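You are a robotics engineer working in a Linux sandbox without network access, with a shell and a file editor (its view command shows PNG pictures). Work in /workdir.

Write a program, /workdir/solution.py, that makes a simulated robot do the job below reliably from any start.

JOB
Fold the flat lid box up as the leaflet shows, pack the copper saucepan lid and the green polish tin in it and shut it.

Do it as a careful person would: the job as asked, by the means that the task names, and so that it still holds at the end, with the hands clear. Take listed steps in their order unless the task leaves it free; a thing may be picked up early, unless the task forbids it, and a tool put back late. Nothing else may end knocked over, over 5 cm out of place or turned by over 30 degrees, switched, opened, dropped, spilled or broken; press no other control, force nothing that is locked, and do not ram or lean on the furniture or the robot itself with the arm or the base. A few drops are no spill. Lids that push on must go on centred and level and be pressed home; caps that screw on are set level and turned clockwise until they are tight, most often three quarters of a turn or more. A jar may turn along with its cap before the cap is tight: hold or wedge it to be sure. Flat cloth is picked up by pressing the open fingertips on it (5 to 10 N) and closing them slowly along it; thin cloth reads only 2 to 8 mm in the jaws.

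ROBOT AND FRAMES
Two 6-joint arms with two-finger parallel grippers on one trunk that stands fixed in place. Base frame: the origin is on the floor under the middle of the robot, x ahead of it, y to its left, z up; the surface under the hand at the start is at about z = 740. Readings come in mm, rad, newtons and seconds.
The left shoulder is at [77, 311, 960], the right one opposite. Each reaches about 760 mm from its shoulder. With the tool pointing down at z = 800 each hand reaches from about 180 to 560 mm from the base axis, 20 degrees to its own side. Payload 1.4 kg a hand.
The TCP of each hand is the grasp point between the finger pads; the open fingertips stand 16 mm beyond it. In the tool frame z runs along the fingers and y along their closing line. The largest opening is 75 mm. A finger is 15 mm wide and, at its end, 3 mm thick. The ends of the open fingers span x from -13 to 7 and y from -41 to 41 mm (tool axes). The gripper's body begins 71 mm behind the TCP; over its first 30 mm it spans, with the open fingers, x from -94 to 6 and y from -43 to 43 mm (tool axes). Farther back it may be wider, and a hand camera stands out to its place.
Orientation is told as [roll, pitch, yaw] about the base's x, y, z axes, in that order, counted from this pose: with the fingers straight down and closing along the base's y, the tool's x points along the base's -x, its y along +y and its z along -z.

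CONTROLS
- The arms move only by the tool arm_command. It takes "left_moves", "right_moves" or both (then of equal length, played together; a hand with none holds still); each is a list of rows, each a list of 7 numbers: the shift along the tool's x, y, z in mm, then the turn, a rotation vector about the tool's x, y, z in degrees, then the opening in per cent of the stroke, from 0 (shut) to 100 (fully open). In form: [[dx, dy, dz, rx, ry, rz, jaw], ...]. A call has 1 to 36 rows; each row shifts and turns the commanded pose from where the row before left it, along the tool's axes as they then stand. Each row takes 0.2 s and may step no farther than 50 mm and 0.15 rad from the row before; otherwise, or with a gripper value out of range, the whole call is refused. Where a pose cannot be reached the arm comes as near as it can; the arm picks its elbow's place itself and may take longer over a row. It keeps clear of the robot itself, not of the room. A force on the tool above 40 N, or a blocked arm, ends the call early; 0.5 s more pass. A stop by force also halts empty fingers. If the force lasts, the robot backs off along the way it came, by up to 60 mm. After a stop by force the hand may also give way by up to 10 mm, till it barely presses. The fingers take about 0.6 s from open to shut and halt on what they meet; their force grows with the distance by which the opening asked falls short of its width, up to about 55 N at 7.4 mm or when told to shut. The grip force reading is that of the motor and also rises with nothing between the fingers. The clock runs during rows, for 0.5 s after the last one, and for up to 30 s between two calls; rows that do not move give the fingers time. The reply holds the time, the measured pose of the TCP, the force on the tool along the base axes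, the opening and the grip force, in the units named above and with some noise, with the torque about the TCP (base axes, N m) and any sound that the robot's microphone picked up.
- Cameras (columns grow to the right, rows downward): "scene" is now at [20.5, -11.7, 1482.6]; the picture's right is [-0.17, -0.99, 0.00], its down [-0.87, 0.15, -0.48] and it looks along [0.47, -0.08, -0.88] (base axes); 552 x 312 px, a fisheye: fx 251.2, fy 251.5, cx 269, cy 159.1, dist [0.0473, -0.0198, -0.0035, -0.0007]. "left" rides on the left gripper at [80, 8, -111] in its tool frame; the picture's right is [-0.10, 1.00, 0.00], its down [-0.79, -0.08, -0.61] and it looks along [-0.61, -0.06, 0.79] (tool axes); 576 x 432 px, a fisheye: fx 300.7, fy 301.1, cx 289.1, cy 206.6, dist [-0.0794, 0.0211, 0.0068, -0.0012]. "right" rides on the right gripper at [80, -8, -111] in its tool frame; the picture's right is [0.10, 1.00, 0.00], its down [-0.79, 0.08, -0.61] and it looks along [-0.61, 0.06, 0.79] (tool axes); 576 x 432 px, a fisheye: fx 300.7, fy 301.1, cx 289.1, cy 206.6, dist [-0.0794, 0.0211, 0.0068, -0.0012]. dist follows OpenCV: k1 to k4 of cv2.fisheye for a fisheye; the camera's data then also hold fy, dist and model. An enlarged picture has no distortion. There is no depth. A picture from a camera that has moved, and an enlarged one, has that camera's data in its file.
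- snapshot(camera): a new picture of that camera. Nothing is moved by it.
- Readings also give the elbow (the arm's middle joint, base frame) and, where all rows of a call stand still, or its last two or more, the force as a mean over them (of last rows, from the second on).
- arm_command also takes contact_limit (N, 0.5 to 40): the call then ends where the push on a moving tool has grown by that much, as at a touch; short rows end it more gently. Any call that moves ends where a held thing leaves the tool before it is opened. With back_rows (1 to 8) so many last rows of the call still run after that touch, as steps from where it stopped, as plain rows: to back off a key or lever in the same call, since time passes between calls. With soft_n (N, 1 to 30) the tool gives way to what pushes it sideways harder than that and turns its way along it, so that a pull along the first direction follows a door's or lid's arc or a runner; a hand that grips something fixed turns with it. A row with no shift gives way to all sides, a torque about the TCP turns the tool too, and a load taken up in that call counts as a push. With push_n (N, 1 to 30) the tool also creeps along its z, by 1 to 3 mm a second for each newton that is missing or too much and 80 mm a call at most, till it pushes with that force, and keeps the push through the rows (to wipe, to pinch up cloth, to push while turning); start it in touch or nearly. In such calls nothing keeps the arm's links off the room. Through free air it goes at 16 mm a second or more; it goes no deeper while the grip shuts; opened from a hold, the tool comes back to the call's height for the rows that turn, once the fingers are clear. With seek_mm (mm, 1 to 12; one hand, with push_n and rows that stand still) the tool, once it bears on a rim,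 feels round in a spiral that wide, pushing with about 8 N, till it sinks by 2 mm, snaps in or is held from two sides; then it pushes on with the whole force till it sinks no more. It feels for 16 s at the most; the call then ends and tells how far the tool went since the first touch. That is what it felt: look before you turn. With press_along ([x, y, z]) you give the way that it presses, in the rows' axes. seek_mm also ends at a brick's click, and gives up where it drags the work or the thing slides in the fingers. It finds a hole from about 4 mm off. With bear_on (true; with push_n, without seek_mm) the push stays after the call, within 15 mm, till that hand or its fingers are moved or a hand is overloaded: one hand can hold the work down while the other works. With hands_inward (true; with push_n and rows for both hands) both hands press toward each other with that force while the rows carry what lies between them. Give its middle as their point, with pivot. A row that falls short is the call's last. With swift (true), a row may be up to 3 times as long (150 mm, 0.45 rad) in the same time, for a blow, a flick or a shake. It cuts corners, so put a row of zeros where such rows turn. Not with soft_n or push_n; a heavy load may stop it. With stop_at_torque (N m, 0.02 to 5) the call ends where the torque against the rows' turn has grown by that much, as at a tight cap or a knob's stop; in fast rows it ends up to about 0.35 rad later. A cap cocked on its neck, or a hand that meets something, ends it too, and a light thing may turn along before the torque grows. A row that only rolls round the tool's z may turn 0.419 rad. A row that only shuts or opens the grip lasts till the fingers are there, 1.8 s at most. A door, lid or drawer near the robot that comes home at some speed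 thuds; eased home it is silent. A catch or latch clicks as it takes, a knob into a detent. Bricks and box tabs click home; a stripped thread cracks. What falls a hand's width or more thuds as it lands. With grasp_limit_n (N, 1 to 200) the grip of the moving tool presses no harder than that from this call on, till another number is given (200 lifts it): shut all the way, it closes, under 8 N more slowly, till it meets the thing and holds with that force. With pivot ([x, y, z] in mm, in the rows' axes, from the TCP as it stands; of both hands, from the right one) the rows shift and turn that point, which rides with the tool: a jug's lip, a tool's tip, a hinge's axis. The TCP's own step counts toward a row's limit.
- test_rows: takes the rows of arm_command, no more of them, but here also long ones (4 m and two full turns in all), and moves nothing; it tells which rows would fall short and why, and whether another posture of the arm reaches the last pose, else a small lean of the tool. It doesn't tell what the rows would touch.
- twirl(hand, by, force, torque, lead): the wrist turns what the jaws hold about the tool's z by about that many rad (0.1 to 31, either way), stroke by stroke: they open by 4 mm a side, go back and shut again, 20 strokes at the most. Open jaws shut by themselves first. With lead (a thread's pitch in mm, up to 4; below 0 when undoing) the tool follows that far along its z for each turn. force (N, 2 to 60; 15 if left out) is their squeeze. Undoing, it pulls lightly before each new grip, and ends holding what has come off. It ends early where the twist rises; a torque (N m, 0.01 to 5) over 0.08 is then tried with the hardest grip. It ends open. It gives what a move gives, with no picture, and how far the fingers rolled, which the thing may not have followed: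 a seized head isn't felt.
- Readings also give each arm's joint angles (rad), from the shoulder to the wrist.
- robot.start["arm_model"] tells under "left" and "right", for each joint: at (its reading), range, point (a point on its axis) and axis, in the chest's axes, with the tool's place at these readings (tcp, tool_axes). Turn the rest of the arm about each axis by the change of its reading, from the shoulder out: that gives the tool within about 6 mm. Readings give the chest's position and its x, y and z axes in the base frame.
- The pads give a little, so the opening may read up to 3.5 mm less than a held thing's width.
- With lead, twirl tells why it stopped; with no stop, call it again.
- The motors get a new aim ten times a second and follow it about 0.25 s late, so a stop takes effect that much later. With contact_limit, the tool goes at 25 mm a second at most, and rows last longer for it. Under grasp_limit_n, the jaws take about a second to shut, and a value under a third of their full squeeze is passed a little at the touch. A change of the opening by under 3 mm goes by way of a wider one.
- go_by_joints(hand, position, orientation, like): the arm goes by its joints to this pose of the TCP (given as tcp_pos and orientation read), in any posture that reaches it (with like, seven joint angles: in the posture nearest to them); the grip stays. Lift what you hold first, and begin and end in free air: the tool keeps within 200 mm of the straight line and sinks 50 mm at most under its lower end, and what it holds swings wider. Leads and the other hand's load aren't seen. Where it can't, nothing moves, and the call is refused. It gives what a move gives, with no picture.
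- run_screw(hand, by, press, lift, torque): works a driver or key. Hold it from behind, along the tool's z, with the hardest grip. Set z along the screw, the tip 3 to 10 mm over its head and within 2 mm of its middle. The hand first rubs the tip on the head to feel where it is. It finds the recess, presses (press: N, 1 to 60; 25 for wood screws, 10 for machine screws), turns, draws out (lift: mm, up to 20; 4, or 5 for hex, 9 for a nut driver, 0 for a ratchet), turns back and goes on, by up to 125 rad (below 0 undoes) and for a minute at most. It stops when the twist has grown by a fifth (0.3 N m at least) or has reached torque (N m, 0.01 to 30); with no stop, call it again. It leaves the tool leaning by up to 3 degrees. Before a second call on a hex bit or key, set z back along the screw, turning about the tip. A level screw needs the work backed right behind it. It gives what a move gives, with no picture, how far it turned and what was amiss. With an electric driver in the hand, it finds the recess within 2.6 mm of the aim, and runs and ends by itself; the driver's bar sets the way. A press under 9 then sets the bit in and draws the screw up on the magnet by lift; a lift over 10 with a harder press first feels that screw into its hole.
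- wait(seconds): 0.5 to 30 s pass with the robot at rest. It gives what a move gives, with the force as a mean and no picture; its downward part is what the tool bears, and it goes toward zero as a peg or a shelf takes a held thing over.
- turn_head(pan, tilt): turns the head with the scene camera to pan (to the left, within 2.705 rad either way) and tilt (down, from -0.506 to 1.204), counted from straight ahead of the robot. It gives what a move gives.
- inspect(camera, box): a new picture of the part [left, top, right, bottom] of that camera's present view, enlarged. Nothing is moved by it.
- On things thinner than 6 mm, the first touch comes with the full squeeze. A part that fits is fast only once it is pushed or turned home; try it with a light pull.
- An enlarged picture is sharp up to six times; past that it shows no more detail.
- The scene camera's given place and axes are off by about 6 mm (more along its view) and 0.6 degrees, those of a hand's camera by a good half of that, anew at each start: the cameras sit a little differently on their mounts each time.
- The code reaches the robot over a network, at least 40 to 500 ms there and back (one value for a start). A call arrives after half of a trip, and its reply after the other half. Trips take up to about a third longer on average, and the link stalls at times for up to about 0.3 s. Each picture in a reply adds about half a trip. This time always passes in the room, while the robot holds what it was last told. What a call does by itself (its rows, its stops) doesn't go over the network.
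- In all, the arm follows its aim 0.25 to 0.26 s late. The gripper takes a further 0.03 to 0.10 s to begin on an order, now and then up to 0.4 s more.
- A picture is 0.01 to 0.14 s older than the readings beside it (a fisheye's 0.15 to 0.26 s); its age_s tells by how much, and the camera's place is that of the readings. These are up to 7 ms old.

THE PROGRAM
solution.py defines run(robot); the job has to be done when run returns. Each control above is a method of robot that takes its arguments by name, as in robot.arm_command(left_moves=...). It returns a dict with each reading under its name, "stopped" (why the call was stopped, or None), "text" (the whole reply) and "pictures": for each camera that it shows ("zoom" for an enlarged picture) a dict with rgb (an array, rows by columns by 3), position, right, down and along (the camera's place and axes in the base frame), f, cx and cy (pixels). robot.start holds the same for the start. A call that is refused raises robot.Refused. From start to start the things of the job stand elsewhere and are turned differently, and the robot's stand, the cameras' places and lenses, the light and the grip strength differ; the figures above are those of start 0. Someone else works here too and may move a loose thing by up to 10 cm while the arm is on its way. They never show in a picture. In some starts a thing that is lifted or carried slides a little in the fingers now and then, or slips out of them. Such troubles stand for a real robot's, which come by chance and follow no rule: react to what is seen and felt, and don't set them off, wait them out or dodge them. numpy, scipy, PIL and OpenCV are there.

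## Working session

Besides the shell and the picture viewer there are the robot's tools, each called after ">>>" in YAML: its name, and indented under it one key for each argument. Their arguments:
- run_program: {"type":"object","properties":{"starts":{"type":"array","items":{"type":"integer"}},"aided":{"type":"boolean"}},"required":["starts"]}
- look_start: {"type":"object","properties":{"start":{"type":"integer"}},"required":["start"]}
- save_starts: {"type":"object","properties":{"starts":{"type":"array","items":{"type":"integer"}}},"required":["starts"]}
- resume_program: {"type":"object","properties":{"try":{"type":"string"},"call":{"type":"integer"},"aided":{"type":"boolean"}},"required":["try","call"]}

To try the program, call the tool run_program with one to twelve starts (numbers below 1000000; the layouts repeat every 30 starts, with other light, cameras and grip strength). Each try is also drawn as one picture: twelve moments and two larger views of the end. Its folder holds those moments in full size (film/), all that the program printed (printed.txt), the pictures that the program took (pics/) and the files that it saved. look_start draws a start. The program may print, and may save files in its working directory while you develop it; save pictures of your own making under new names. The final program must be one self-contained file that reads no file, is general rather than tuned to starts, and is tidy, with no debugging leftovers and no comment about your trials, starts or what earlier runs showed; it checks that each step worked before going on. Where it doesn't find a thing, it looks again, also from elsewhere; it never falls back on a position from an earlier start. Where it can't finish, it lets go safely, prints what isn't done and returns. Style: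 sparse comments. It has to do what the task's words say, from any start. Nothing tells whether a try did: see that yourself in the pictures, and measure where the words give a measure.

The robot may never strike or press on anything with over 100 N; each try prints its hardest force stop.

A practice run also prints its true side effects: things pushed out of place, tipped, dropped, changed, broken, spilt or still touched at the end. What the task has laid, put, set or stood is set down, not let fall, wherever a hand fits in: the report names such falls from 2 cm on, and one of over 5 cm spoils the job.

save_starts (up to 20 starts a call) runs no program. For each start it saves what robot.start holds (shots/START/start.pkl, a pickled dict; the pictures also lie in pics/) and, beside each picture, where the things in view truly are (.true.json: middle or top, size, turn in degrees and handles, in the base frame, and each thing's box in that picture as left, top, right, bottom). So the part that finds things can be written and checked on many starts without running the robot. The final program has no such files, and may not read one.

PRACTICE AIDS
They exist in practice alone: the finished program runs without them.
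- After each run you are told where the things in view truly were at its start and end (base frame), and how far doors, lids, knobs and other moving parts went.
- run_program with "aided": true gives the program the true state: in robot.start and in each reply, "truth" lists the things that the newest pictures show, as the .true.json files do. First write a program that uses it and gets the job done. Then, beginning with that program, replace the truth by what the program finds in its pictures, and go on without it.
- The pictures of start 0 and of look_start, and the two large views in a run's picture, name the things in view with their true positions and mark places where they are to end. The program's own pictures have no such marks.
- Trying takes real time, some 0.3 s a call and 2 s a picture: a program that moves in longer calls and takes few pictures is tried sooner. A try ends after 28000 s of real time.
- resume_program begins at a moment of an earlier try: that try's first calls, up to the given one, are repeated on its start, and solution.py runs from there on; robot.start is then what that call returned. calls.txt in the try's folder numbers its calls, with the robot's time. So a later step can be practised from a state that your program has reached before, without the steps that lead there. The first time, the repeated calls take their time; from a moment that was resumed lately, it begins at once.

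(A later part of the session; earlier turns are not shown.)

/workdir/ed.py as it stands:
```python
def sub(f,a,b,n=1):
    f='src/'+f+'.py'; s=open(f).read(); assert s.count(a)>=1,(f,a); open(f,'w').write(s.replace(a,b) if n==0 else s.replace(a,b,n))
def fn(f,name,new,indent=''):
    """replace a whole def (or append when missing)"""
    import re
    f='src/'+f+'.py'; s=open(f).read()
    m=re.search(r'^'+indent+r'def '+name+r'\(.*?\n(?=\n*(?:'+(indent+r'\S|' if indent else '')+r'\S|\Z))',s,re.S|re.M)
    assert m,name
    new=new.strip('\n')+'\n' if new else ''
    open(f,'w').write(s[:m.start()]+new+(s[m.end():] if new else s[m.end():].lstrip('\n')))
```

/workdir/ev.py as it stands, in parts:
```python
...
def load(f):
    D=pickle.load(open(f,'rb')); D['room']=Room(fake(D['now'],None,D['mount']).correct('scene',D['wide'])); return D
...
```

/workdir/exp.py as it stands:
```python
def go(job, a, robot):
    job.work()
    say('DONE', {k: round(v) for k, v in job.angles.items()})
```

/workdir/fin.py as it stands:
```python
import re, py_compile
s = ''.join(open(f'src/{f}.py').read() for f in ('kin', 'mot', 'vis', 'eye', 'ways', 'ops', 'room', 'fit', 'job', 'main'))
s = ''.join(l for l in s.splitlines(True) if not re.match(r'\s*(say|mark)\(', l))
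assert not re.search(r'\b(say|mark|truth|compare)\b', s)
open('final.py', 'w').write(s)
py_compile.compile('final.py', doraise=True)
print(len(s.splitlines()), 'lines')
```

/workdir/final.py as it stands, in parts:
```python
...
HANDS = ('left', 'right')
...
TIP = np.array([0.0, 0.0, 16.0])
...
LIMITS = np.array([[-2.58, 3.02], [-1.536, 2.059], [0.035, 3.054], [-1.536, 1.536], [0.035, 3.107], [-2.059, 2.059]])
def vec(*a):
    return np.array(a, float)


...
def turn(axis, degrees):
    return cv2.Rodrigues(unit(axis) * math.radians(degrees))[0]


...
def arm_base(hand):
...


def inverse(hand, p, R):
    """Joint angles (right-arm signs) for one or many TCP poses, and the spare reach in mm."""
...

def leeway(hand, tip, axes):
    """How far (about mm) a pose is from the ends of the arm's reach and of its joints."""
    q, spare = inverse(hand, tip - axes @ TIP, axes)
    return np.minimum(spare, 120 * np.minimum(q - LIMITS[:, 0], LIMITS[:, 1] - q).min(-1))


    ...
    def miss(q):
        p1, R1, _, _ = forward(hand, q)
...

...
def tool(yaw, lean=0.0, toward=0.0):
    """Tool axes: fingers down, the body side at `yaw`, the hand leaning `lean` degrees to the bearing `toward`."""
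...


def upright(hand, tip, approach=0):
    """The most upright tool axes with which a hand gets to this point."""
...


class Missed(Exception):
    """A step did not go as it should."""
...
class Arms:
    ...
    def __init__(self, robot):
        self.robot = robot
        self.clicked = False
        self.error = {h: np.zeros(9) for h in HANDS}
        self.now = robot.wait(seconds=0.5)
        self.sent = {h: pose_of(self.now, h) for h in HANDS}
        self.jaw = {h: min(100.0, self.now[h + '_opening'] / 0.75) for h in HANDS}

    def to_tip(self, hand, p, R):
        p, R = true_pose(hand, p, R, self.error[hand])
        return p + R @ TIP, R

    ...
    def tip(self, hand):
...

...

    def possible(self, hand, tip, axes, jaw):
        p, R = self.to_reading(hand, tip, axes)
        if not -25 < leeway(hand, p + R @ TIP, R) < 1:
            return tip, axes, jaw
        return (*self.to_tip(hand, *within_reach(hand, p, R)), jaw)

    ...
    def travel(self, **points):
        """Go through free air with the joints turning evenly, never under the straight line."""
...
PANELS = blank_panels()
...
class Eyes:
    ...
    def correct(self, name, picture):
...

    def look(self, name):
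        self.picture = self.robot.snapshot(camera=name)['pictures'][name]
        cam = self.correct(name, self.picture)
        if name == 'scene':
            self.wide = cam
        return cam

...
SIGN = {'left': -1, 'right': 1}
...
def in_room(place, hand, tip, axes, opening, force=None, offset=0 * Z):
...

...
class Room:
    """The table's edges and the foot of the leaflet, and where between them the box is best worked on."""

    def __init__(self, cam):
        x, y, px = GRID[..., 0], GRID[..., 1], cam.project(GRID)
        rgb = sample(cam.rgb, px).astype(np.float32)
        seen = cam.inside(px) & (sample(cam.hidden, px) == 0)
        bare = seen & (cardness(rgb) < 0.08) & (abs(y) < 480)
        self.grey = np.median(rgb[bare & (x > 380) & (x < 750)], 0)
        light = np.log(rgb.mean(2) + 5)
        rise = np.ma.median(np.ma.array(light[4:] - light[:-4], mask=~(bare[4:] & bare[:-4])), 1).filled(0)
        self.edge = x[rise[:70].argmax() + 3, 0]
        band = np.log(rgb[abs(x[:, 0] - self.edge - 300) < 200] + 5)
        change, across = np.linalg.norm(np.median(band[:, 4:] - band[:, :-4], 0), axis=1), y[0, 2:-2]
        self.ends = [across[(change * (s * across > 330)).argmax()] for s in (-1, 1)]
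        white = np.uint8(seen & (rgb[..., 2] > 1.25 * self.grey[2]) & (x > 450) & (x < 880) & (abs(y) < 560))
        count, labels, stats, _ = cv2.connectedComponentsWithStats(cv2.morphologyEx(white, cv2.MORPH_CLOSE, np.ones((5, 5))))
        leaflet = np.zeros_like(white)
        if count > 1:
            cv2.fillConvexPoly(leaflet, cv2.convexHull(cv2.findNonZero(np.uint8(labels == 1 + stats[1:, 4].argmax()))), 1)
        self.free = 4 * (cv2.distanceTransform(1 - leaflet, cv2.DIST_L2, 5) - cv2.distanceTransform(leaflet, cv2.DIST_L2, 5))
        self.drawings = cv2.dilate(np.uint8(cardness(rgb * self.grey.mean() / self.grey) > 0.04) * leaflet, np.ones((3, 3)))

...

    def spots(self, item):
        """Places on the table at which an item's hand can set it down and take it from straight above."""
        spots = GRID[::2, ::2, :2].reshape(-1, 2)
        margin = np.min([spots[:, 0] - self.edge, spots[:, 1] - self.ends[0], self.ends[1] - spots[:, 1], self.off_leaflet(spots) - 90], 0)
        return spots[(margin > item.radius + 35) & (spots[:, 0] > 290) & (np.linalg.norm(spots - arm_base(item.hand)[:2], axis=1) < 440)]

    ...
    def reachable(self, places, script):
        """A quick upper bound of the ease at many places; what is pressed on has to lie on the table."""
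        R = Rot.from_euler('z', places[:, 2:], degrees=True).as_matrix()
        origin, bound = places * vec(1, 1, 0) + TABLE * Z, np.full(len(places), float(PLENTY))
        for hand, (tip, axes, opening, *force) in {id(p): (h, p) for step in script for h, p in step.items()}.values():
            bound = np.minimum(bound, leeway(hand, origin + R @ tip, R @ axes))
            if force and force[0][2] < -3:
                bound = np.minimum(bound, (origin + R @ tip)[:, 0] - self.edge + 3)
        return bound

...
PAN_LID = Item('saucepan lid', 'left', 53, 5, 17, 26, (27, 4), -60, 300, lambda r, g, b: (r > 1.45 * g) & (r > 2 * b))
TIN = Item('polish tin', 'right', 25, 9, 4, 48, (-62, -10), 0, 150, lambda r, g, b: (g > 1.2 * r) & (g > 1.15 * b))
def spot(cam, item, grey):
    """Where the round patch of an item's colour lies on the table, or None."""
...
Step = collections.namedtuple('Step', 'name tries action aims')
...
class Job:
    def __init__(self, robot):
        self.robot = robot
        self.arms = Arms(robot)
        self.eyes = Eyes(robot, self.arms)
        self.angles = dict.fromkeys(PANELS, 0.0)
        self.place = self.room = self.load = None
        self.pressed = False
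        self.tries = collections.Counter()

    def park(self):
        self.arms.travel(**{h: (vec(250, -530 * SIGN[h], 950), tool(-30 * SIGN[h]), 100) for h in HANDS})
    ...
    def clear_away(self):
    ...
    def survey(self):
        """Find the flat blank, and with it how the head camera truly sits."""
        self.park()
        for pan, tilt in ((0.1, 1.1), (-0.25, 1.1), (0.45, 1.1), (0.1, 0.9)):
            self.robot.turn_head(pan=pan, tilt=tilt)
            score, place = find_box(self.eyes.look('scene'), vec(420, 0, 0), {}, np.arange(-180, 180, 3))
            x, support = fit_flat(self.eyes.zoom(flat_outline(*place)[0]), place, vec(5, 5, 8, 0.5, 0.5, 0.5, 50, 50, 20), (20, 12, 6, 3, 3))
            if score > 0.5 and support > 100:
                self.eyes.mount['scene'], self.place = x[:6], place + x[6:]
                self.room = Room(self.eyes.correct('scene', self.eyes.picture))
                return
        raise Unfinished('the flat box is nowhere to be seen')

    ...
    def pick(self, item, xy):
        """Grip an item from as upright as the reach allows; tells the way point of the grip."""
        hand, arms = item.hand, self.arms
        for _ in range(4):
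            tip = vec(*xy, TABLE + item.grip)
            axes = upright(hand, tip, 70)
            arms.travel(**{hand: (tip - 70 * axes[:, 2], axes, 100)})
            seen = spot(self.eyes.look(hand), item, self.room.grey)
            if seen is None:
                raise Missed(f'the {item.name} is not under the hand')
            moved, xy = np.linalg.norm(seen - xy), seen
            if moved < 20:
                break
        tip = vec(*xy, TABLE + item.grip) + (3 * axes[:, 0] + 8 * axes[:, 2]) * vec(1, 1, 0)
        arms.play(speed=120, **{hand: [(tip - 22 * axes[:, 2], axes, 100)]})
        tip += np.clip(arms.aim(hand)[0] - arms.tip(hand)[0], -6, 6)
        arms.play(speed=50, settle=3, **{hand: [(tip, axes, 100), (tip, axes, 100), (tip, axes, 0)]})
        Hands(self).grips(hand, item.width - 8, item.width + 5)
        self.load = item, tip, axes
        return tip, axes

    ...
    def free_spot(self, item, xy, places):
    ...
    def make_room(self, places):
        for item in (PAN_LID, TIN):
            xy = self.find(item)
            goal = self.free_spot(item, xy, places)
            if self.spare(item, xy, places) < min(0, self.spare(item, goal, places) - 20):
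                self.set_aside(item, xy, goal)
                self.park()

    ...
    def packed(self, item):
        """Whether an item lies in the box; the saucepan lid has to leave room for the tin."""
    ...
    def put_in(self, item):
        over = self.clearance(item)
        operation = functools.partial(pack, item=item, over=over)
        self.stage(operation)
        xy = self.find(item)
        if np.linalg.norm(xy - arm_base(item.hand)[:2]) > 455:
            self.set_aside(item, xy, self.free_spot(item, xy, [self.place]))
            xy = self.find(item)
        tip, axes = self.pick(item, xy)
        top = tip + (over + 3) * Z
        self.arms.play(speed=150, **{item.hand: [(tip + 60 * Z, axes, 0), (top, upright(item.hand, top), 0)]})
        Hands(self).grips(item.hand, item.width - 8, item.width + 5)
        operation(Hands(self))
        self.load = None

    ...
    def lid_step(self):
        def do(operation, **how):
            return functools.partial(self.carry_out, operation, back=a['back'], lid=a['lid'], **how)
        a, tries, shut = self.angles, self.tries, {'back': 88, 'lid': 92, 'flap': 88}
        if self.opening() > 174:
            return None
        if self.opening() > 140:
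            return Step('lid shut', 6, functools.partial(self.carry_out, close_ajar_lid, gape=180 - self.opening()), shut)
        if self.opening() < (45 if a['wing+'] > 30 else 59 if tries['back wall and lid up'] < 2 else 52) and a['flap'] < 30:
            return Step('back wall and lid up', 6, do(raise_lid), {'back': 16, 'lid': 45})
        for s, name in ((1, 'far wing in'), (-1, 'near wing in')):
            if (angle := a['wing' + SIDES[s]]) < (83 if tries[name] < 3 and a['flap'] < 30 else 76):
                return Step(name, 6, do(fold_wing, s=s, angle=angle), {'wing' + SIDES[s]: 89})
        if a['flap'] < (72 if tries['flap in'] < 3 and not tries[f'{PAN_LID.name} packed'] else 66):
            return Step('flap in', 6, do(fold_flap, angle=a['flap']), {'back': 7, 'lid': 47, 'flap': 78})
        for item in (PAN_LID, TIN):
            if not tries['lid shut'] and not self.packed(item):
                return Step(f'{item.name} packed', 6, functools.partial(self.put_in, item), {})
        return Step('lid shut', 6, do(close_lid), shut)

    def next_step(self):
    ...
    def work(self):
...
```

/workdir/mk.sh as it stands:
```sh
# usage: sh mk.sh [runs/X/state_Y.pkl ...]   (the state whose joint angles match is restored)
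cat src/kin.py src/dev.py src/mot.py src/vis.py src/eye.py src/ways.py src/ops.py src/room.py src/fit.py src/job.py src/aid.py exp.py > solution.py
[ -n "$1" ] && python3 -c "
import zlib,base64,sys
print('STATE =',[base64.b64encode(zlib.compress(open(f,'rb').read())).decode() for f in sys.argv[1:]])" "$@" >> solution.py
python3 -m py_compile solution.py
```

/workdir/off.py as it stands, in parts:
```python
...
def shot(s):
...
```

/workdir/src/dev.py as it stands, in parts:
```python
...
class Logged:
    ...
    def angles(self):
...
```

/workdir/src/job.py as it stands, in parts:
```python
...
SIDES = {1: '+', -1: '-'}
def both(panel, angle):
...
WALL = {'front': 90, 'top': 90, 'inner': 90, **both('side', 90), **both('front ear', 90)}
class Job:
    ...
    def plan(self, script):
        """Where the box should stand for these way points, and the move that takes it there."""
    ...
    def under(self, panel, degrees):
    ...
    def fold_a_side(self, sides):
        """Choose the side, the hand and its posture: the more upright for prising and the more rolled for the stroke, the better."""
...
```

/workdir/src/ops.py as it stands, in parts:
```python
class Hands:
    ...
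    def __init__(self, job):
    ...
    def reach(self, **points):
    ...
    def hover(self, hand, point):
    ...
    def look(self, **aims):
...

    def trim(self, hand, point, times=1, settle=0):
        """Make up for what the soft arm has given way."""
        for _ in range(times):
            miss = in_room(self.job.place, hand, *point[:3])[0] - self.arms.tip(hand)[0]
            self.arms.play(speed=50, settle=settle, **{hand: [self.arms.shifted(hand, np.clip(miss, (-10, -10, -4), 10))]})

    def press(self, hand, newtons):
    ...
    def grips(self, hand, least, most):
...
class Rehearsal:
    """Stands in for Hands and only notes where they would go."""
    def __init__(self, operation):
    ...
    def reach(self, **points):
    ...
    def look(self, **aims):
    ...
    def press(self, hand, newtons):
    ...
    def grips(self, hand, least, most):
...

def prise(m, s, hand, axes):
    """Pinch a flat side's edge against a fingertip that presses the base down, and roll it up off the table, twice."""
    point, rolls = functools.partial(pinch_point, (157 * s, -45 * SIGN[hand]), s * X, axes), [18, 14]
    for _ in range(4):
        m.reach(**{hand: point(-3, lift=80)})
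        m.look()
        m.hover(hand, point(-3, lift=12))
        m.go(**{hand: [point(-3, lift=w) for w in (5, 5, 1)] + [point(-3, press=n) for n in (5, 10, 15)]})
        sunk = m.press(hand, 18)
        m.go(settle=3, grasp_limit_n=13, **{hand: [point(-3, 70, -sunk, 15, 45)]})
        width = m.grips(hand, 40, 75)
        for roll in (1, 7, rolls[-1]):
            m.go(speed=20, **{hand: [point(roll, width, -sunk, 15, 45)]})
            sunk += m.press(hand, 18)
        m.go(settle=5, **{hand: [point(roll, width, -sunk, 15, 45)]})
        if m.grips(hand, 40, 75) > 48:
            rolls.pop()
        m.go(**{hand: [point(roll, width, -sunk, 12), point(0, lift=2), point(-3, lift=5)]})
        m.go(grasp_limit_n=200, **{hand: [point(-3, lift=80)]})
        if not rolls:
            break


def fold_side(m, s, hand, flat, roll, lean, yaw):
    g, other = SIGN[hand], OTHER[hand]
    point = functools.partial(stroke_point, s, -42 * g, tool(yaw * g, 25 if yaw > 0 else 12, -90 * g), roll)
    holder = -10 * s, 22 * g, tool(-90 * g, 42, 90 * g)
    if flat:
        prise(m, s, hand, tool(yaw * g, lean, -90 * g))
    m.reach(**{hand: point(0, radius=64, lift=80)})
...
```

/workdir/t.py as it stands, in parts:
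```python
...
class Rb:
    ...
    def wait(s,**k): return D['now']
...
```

```bash
cd /workdir && cat > /tmp/e.py <<'E'
from ed import *
fn('kin','leeway','''
def leeway(hand, tip, axes, error=np.zeros(9)):
    """How far (about mm) a pose is from the ends of the arm's reach and of its joints."""
    q, spare = inverse(hand, tip - axes @ TIP - error[6:], axes)
    q = q - error[:6]
    return np.minimum(spare, 120 * np.minimum(q - LIMITS[:, 0], LIMITS[:, 1] - q).min(-1))
''')
fn('mot','upright','')
sub('mot','''    def possible(self''','''    def upright(self, hand, tip, approach=0):
        """The most upright tool axes with which a hand gets to this point."""
        bearing = math.degrees(math.atan2(*(tip - arm_base(hand))[1::-1]))
        leans = [tool(bearing, lean, bearing + 180) for lean in (0, 10, 20, 30, 38, 44, 49)]
        return next((R for R in leans if min(leeway(hand, tip - d * R[:, 2], R, self.error[hand]) for d in (0, approach)) > 14), leans[-1])

    def possible(self''')
sub('mot','''        self.now = robot.wait(seconds=0.5)
''','''        self.rest()
''')
sub('mot','''    def to_tip(self''','''    def rest(self):
        self.now = self.robot.wait(seconds=0.8)

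    def to_tip(self''')
sub('job','axes = upright(hand','axes = arms.upright(hand')
sub('job','(top, upright(item','(top, self.arms.upright(item')
sub('job',"Room(self.eyes.correct('scene', self.eyes.picture))","Room(self.eyes.correct('scene', self.eyes.picture), self.arms.error)")
sub('job',"if np.linalg.norm(xy - arm_base(item.hand)[:2]) > 455:","if self.room.distance(item.hand, xy) > 455:")
sub('eye','''    def look(self, name):
''','''    def look(self, name):
        if name in HANDS:
            self.arms.rest()
''')
sub('room','''    def __init__(self, cam):
''','''    def __init__(self, cam, arm_error):
        self.arm_error = arm_error
''')
sub('room',"leeway(hand, tip, axes)","leeway(hand, tip, axes, self.arm_error[hand])")
sub('room',"leeway(hand, origin + R @ tip, R @ axes)","leeway(hand, origin + R @ tip, R @ axes, self.arm_error[hand])")
sub('room',"(np.linalg.norm(spots - arm_base(item.hand)[:2], axis=1) < 440)","(self.distance(item.hand, spots) < 440)")
sub('room','''    def spots(self''','''    def distance(self, hand, xy):
        return np.linalg.norm(xy - (arm_base(hand) + self.arm_error[hand][6:])[:2], axis=-1)

    def spots(self''')
fn('ops','prise','''
def prise(m, s, hand, axes):
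    """Pinch a flat side's edge against a fingertip that presses the base down, and roll it up off the table, twice."""
    v, rolls, beyond = -45 * SIGN[hand], [18, 14], s + 1
    point = functools.partial(pinch_point, (157 * s, v), s * X, axes)
    for _ in range(5):
        land = functools.partial(pinch_point, ((157 + beyond) * s, v), s * X, axes, -3)
        m.reach(**{hand: land(lift=80)})
        m.look()
        m.hover(hand, land(lift=12))
        m.go(**{hand: [land(lift=w) for w in (5, 5, 1)] + [land(press=n) for n in (5, 10, 15)]})
        sunk = m.press(hand, 18)
        short = s * m.miss(hand, point(-3))[0]
        m.go(settle=3, grasp_limit_n=13, **{hand: [land(70, -sunk, 15, 45)]})
        width = m.grips(hand, 40, 75)
        if width > 54:
            for roll in (1, 7, rolls[-1]):
                m.go(speed=20, **{hand: [point(roll, width, -sunk, 15, 45)]})
                sunk += m.press(hand, 18)
            m.go(settle=5, **{hand: [point(roll, width, -sunk, 15, 45)]})
            if m.grips(hand, 40, 75) > 48:
                rolls.pop()
            m.go(**{hand: [point(roll, width, -sunk, 12), point(0, lift=2), point(-3, lift=5)]})
        else:
            beyond += np.clip(short + 3, -3, 4)
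        m.go(grasp_limit_n=200, **{hand: [point(-3, lift=w) for w in (5, 80)]})
        if not rolls:
            break
''')
sub('ops','''    def trim(self, hand, point, times=1, settle=0):
        """Make''','''    def miss(self, hand, point):
        return (in_room(self.job.place, hand, *point[:3])[0] - self.arms.tip(hand)[0]) @ turn(Z, self.job.place[2])

    def trim(self, hand, point, times=1, settle=0):
        """Make''')
sub('ops','''            miss = in_room(self.job.place, hand, *point[:3])[0] - self.arms.tip(hand)[0]
''','''            miss = turn(Z, self.job.place[2]) @ self.miss(hand, point)
''')
sub('ops','''    def trim(self, hand, point, times=1, settle=0):
        self.reach''','''    def miss(self, hand, point):
        return 0 * Z

    def trim(self, hand, point, times=1, settle=0):
        self.reach''')
E
PYTHONPATH=. python3 /tmp/e.py && sh mk.sh && cat feas.py | head -30; cat plan.py | head -20
```

```text
exec(open('off.py').read())
import time
from functools import partial as P
S={'side+':77,'side-':77}; Ea={**S,**{f'{a} ear{b}':75 for a in('front','back') for b in '+-'}}; Fr={**Ea,'front':90,'top':90,'inner':90}; Li={**Fr,'back':22,'lid':50}; Wi={**Li,'wing+':90,'wing-':90}
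OPS=[(f'side{s}{h[0]}',P(fold_side,s=s,hand=h,flat=True,roll=12,lean=4,yaw=90),{}) for s in (1,-1) for h in HANDS]+[('earsF',P(fold_ears,t=-1,sides=(1,-1)),S),('earsB',P(fold_ears,t=1,sides=(1,-1)),S),('raise',raise_front,Ea),('roll',roll_front,Ea),('lock',P(lock_front,again=True),Fr),('crease',P(crease_back_ears,sides=(1,-1)),Fr),('lid',P(raise_lid,back=0,lid=0),Fr),('wing+',P(fold_wing,s=1,back=22,lid=50,angle=0),Li),('wing-',P(fold_wing,s=-1,back=22,lid=50,angle=0),Li),('flap',P(fold_flap,back=20,lid=50,angle=0),Wi),('close',P(close_lid,back=10,lid=50),{**Wi,'back':7})]
for s in map(int,sys.argv[1:]):
    room=Room(shot(s)); print('start',s,room.edge)
    for n,op,ang in OPS:
        t=time.time(); sc=Rehearsal(op).script
        d=PLACES-vec(410,0,0); r=room.best(PLACES,0.02*np.hypot(d[:,0],d[:,1])+0.08*abs(d[:,2]),sc,corners(vec(0,0,0),ang),-30)
        if not r: print(n,None); continue
        e=[room.ease(r[2],st) for st in sc]
        print(n,len(sc),round(r[1]),r[2],'worst',int(np.argmin(e)),round(min(e)),'t',round(time.time()-t,1))
for f in ('kin','mot','vis','ways'): exec(open(f'src/{f}.py').read())
np.set_printoptions(precision=0,suppress=True,linewidth=200)
def E(place,**p): return ease({h:in_room(vec(*place),h,*w) for h,w in p.items()})
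def check(place,tag='',**p):
    s=tag; B={}
    for h,w in p.items():
        tip,S,j=in_room(vec(*place),h,*w)
        q,sp=inverse(h,tip-S@TIP,S); B[h]=arm_balls(h,tip,S,j)
        m=np.minimum(q-LIMITS[:,0],LIMITS[:,1]-q)
        s+=f' {h[0]} q{np.degrees(q)} lim{np.degrees(m.min()):.0f} spare{sp:.0f} low{(B[h][70:,2]-B[h][70:,3]).min()-740:.0f} minx{(B[h][:100,0]-B[h][:100,3]).min():.0f}'
    if len(B)==2: s+=f" gap{gap(B['left'],B['right']):.0f}"
    print(s.replace('. ',' '),f'ease{E(place,**p):.0f}')
def table(f,xs=(350,380,410,440),ys=(100,50,0,-50,-100),yaws=(-20,-10,0,10,20)):
    print('  x   '+' | '.join(f'yaw{a:4d} y={ys[0]}..{ys[-1]}'.ljust(4*len(ys)+0) for a in yaws))
    for x in xs: print(x,' ',' | '.join(''.join(f'{max(-99,f((x,y,a))):4.0f}' for y in ys) for a in yaws))
TRAY={'side+':90,'side-':90,'front ear+':90,'front ear-':90,'back ear+':72,'back ear-':72,'front':90,'top':90,'inner':90}
def polydist(P,poly):
    poly=np.array(poly,float); a=poly; b=np.roll(poly,-1,0); d=b-a
    r=P[:,None,:2]-a; t=np.clip((r*d).sum(-1)/(d*d).sum(-1),0,1)
    dist=np.linalg.norm(r-t[...,None]*d,axis=-1).min(1)
```

```bash
cd /workdir && cat tr.py; nproc; cat > pl2.py <<'E'
exec(open('off.py').read()); exec(open('src/job.py').read())
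from multiprocessing import Pool
say=lambda *a:None
ERR={'0':np.zeros(9),'-':np.r_[0,0,0,np.radians(-4.5),0,0,-25,0,2],'+':np.r_[0,0,0,np.radians(3.5),0,0,16,0,0]}
def one(s):
    cam=shot(s); T=[t for t in __import__('json').load(open(glob.glob(f'shots/{s}/pics/*scene.true.json')[0])) if t['name']=='flat lid box'][0]
    o=f"{s:2d} {T['centre'][0]:.0f},{T['centre'][1]:.0f},{T['yaw']:.0f}".ljust(17)
    for k in sys.argv[1]:
        j=Job.__new__(Job); j.room=Room(cam,{h:ERR[k] for h in HANDS}); j.place=vec(*T['centre'][:2],T['yaw']); j.angles=dict.fromkeys(PANELS,0.)
        out=[]
        def carry(op,**how):
            sc=Rehearsal(functools.partial(op,**how)).script
            for _ in range(3):
                score,place,move=j.plan(sc); j.place=place
                if not move: break
            out.append(f"{how['hand'][0]}{SIDES[how['s']]}{'' if how['lean']==4 else how['lean']}{'r' if how['roll']==3 else ''}:{score:.0f}"); j.angles['side'+SIDES[how['s']]]=77
        for _ in range(2): j.carry_out=carry; j.fold_a_side(j.under('side',62))
        o+=' | '+' '.join(out).ljust(18)
    return o
with Pool(8) as p: print('\n'.join(p.map(one,range(30))))
E
time OMP_NUM_THREADS=1 python3 pl2.py 0-+
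```

```text
import json,glob
def truth(s):
    d={}
    for f in glob.glob(f'shots/{s}/pics/*.true.json'):
        for t in json.load(open(f))['things']: d[t['name']]=t
    return d
if __name__=='__main__':
  import pickle
  for s in range(30):
    d=truth(s); st=pickle.load(open(f'shots/{s}/start.pkl','rb'))
    print('---',s, st['left_tcp_pos'], st['right_tcp_pos'], st['chest position'], st['head pan, tilt'])
    for n,t in d.items():
        if 'moves' not in t: print('  ',n,t.get('centre',t.get('top')),t['size'],t['yaw'],t.get('foot_top_z'))
2multiprocessing.pool.RemoteTraceback: 
"""
Traceback (most recent call last):
  File "/workdir/pl2.py", line 6, in one
    cam=shot(s); T=[t for t in __import__('json').load(open(glob.glob(f'shots/{s}/pics/*scene.true.json')[0])) if t['name']=='flat lid box'][0]
                                                                                                                  ~^^^^^^^^
TypeError: string indices must be integers, not 'str'
"""

The above exception was the direct cause of the following exception:

Traceback (most recent call last):
  File "/workdir/pl2.py", line 20, in <module>
    with Pool(8) as p: print('\n'.join(p.map(one,range(30))))
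                                       ~~~~~^^^^^^^^^^^^^^^
TypeError: string indices must be integers, not 'str'

real	0m1.011s
user	0m1.011s
sys	0m0.388s
```

```bash
cd /workdir && sed -i "s/T=\[t for t in __import.*/T=truth(s)['flat lid box']/; s/Pool(8)/Pool(2)/" pl2.py; time OMP_NUM_THREADS=1 timeout 550 python3 pl2.py 0-+
```

```text
 0 452,-106,11    | r-:18 r+:18        | r-:18 r+:18        | r-:18 r+:18       
 1 333,-13,-8     | r+:18 r-:18        | r+:18 r-:18        | r+:18 r-:18       
 2 457,-174,34    | r-0:18 r+:18       | r-0:18 r+:18       | r-0:18 r+:18      
 3 491,97,-1      | l-:18 r+:18        | l-:11 r+:18        | r-:6 r+:18        
 4 435,12,16      | r-:18 r+:18        | r-:18 r+:18        | r-:18 r+:18       
 5 399,105,27     | l+:18 r-:18        | l+:18 r-:18        | l+:18 r-:18       
 6 364,-111,8     | r-0:10 r+:18       | r-0:10 r+:18       | r+:18 r-:18       
 7 410,31,-24     | r-:18 r+:18        | r-:18 r+:18        | r-:18 r+:18       
 8 476,86,-11     | r-:9 r+:18         | l-:18 r+:18        | r-:18 r+:18       
 9 509,12,28      | r-:18 r+:18        | r-0:1 r+:18        | r-:18 r+:18       
10 429,107,-27    | r-:11 r+:18        | l-:16 r+:18        | r-:18 r+:18       
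11 431,17,-10     | r-:18 r+:18        | r-:18 r+:18        | r-:18 r+:18       
12 491,71,-1      | r-:13 r+:18        | l-:18 r+:18        | r-:18 r+:18       
13 326,-13,14     | l+:18 r-:18        | l+:18 r-:18        | r+:16 r-:18       
14 363,100,7      | l+:18 r-:18        | l+:16 r-:18        | l+:18 r-:18       
15 471,-157,-17   | l-24:14 r+:18      | l-24:-5 r+:18      | l-24:18 r+:18     
16 449,-150,28    | r-0:18 r+:18       | r-0:18 r+:18       | r-0:18 r+:18      
17 412,-109,16    | r-:18 r+:18        | r-:18 r+:18        | r-:18 r+:18       
18 479,108,6      | l-:18 r+:18        | r-24:18 r+:18      | r-:9 r+:18        
19 504,-27,33     | r-:18 r+:18        | r-:15 r+:18        | r-:18 r+:18       
20 486,41,18      | r-:18 r+:18        | r-:7 r+:18         | r-:18 r+:18       
21 379,-1,-12     | r-:6 r+:18         | r-:6 r+:18         | r+:17 r-:18       
22 360,1,5        | l+:8 r-:18         | r+24r:6 r-:18      | l+:18 r-:18       
23 483,128,-11    | l-:18 r+:18        | l-:18 r+:18        | l-:18 r+:18       
24 505,-10,29     | r-:18 r+:18        | r-:11 r+:18        | r-:18 r+:18       
25 478,-24,7      | r-:18 r+:18        | r-:18 r+:18        | r-:18 r+:18       
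26 456,-29,-6     | r-:18 r+:18        | r-:18 r+:18        | r-:18 r+:18       
27 475,-92,33     | r-0:18 r+:18       | r-0:18 r+:18       | r-0:18 r+:18      
28 505,-107,21    | r-:18 r+:18        | r-:18 r+:18        | r-:18 r+:18       
29 417,-74,-6     | l-:15 r+:18        | l-:15 r+:18        | l-:15 r+:18       
real	2m25.945s
user	4m32.789s
sys	0m0.268s
```

```bash
cd /workdir && cat > pl3.py <<'E'
exec(open('off.py').read()); exec(open('src/job.py').read())
from multiprocessing import Pool
from functools import partial as P
say=lambda *a:None
ERR={'0':np.zeros(9),'-':np.r_[0,0,0,np.radians(-4.5),0,0,-25,0,2],'+':np.r_[0,0,0,np.radians(3.5),0,0,16,0,0],'6':np.r_[0,0,0,0,0,0.07,0,0,0],'9':np.r_[0,0,0,0,0,-0.07,0,0,0]}
S=both('side',77); Ea={**S,**both('front ear',75),**both('back ear',75)}; Fr={**Ea,**WALL}; Li={**Fr,'back':16,'lid':45}; Wi={**Li,**both('wing',90)}; Fl={**Wi,'back':7,'lid':47,'flap':78}
OPS=[('earF',P(fold_ears,t=-1,sides=(1,-1)),S),('earB',P(fold_ears,t=1,sides=(1,-1)),S),('raise',P(raise_front,curl=0),Ea),('roll',P(roll_front,curled=False),{**Ea,'front':40}),('lock',P(lock_front,again=False),Fr),('cr',P(crease_back_ears,angles={1:75,-1:75}),Fr),('lid',P(raise_lid,back=0,lid=0),Fr),('w+',P(fold_wing,s=1,back=16,lid=45,angle=0),Li),('w-',P(fold_wing,s=-1,back=16,lid=45,angle=0),Li),('fl',P(fold_flap,back=16,lid=45,angle=0),Wi),('pan',P(pack,item=PAN_LID,over=195),Fl),('tin',P(pack,item=TIN,over=72),Fl),('close',P(close_lid,back=7,lid=47),Fl)]
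def one(a):
    s,k=a; cam=shot(s)
    j=Job.__new__(Job); j.room=Room(cam,{h:ERR[c] for h,c in zip(HANDS,k)}); j.place=vec(390,-20,-8); o=f'{s} {k} '
    for n,op,ang in OPS:
        j.angles=dict.fromkeys(PANELS,0.)|ang; sc=Rehearsal(op).script; m=0
        for _ in range(3):
            score,place,move=j.plan(sc); j.place=place
            if not move: break
            m+=1
        o+=f" {n}:{score:.0f}"+'*'*m
    return o
with Pool(2) as p: print('\n'.join(p.map(one,[(s,k) for s in (7,18) for k in ('00','--','++','-+','+-','66','99')])))
E
time OMP_NUM_THREADS=1 timeout 550 python3 pl3.py
```

```text
7 00  earF:18 earB:18 raise:18* roll:18 lock:18 cr:18 lid:18* w+:18* w-:18* fl:18* pan:18* tin:18 close:16
7 --  earF:18 earB:15 raise:18* roll:18* lock:18 cr:18 lid:18* w+:18* w-:8* fl:18* pan:18* tin:18* close:18*
7 ++  earF:18 earB:18 raise:18* roll:18 lock:18 cr:18 lid:18* w+:18* w-:18* fl:18* pan:18* tin:18 close:18
7 -+  earF:18 earB:15 raise:18* roll:18 lock:18 cr:18 lid:18* w+:18* w-:18* fl:18* pan:18* tin:18* close:18*
7 +-  earF:18 earB:18 raise:18* roll:18* lock:18 cr:18 lid:18 w+:18* w-:12* fl:18* pan:18* tin:18* close:18
7 66  earF:18 earB:18 raise:18* roll:18 lock:18 cr:18 lid:18* w+:18* w-:18* fl:18* pan:18* tin:18 close:18
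7 99  earF:18 earB:18 raise:18* roll:18 lock:18 cr:18 lid:18* w+:18* w-:16* fl:18* pan:18* tin:18 close:16
18 00  earF:18 earB:18 raise:18* roll:18* lock:18 cr:18* lid:18* w+:18* w-:18* fl:18* pan:18* tin:18 close:18
18 --  earF:18 earB:15 raise:18* roll:18* lock:18 cr:18* lid:18* w+:18* w-:8* fl:18* pan:12* tin:18 close:18*
18 ++  earF:18 earB:18 raise:18* roll:18* lock:18 cr:18 lid:18* w+:18* w-:18* fl:18* pan:18* tin:18 close:18
18 -+  earF:18 earB:15 raise:18* roll:18* lock:18 cr:18* lid:18* w+:18* w-:18* fl:18* pan:15* tin:18 close:18*
18 +-  earF:18 earB:18 raise:18* roll:18* lock:18 cr:18* lid:18* w+:18* w-:12* fl:18* pan:18* tin:18 close:14
18 66  earF:18 earB:18 raise:18* roll:18* lock:18 cr:18* lid:18* w+:18* w-:18* fl:18* pan:18* tin:18 close:18
18 99  earF:18 earB:18 raise:18* roll:18* lock:18 cr:18* lid:18* w+:18* w-:16* fl:18* pan:18* tin:18 close:18
real	1m1.040s
user	1m45.931s
sys	0m0.226s
```

```bash
cd /workdir && cat > /tmp/e.py <<'E'
from ed import *
fn('job','find','''
    def glimpse(self, item):
        for camera in ('scene', item.hand):
            if (xy := spot(self.eyes.look(camera), item, self.room.grey)) is not None:
                return xy

    def find(self, item):
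        for lookout in (None, (330, 330), (400, 520), (330, 100), (520, 300)):
            if lookout:
                self.arms.travel(**{item.hand: (vec(lookout[0], -SIGN[item.hand] * lookout[1], 1010), tool(0, 15, 180), 100)})
            if (xy := self.glimpse(item)) is not None:
                return xy
        raise Missed(f'the {item.name} is nowhere to be seen')
''','    ')
sub('job','''            xy = self.find(item)
            goal = self.free_spot(item, xy, places)
''','''            if (xy := self.glimpse(item)) is None:
                continue
            goal = self.free_spot(item, xy, places)
''')
sub('job','''            if not tries['lid shut'] and not self.packed(item):
                return Step(f'{item.name} packed', 6, functools.partial(self.put_in, item), {})
''','''            if not tries['lid shut'] and not self.packed(item):
                return Step(f'{item.name} packed', 8, functools.partial(self.put_in, item), {})
            self.done.add(f'{item.name} packed')
''')
sub('job','''        for item in (PAN_LID, TIN):
            if not tries''','''        self.done.add('box folded')
        for item in (PAN_LID, TIN):
            if not tries''')
sub('job','''        self.tries = collections.Counter()
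''','''        self.tries = collections.Counter()
        self.done = set()
''')
E
PYTHONPATH=. python3 /tmp/e.py
cat > src/main.py <<'E'


def run(robot):
    job = Job(robot)
    try:
        job.work()
        print('The box is folded, packed and shut.')
    except (Unfinished, robot.Refused) as why:
        with contextlib.suppress(Unfinished):
            job.clear_away()
        goals = 'box folded', f'{PAN_LID.name} packed', f'{TIN.name} packed', 'lid shut'
        print(f'Stopped: {why}. Not done: {", ".join(goal for goal in goals if goal not in job.done)}.')
E
python3 fin.py; sh mk.sh
```

```text
1685 lines
```

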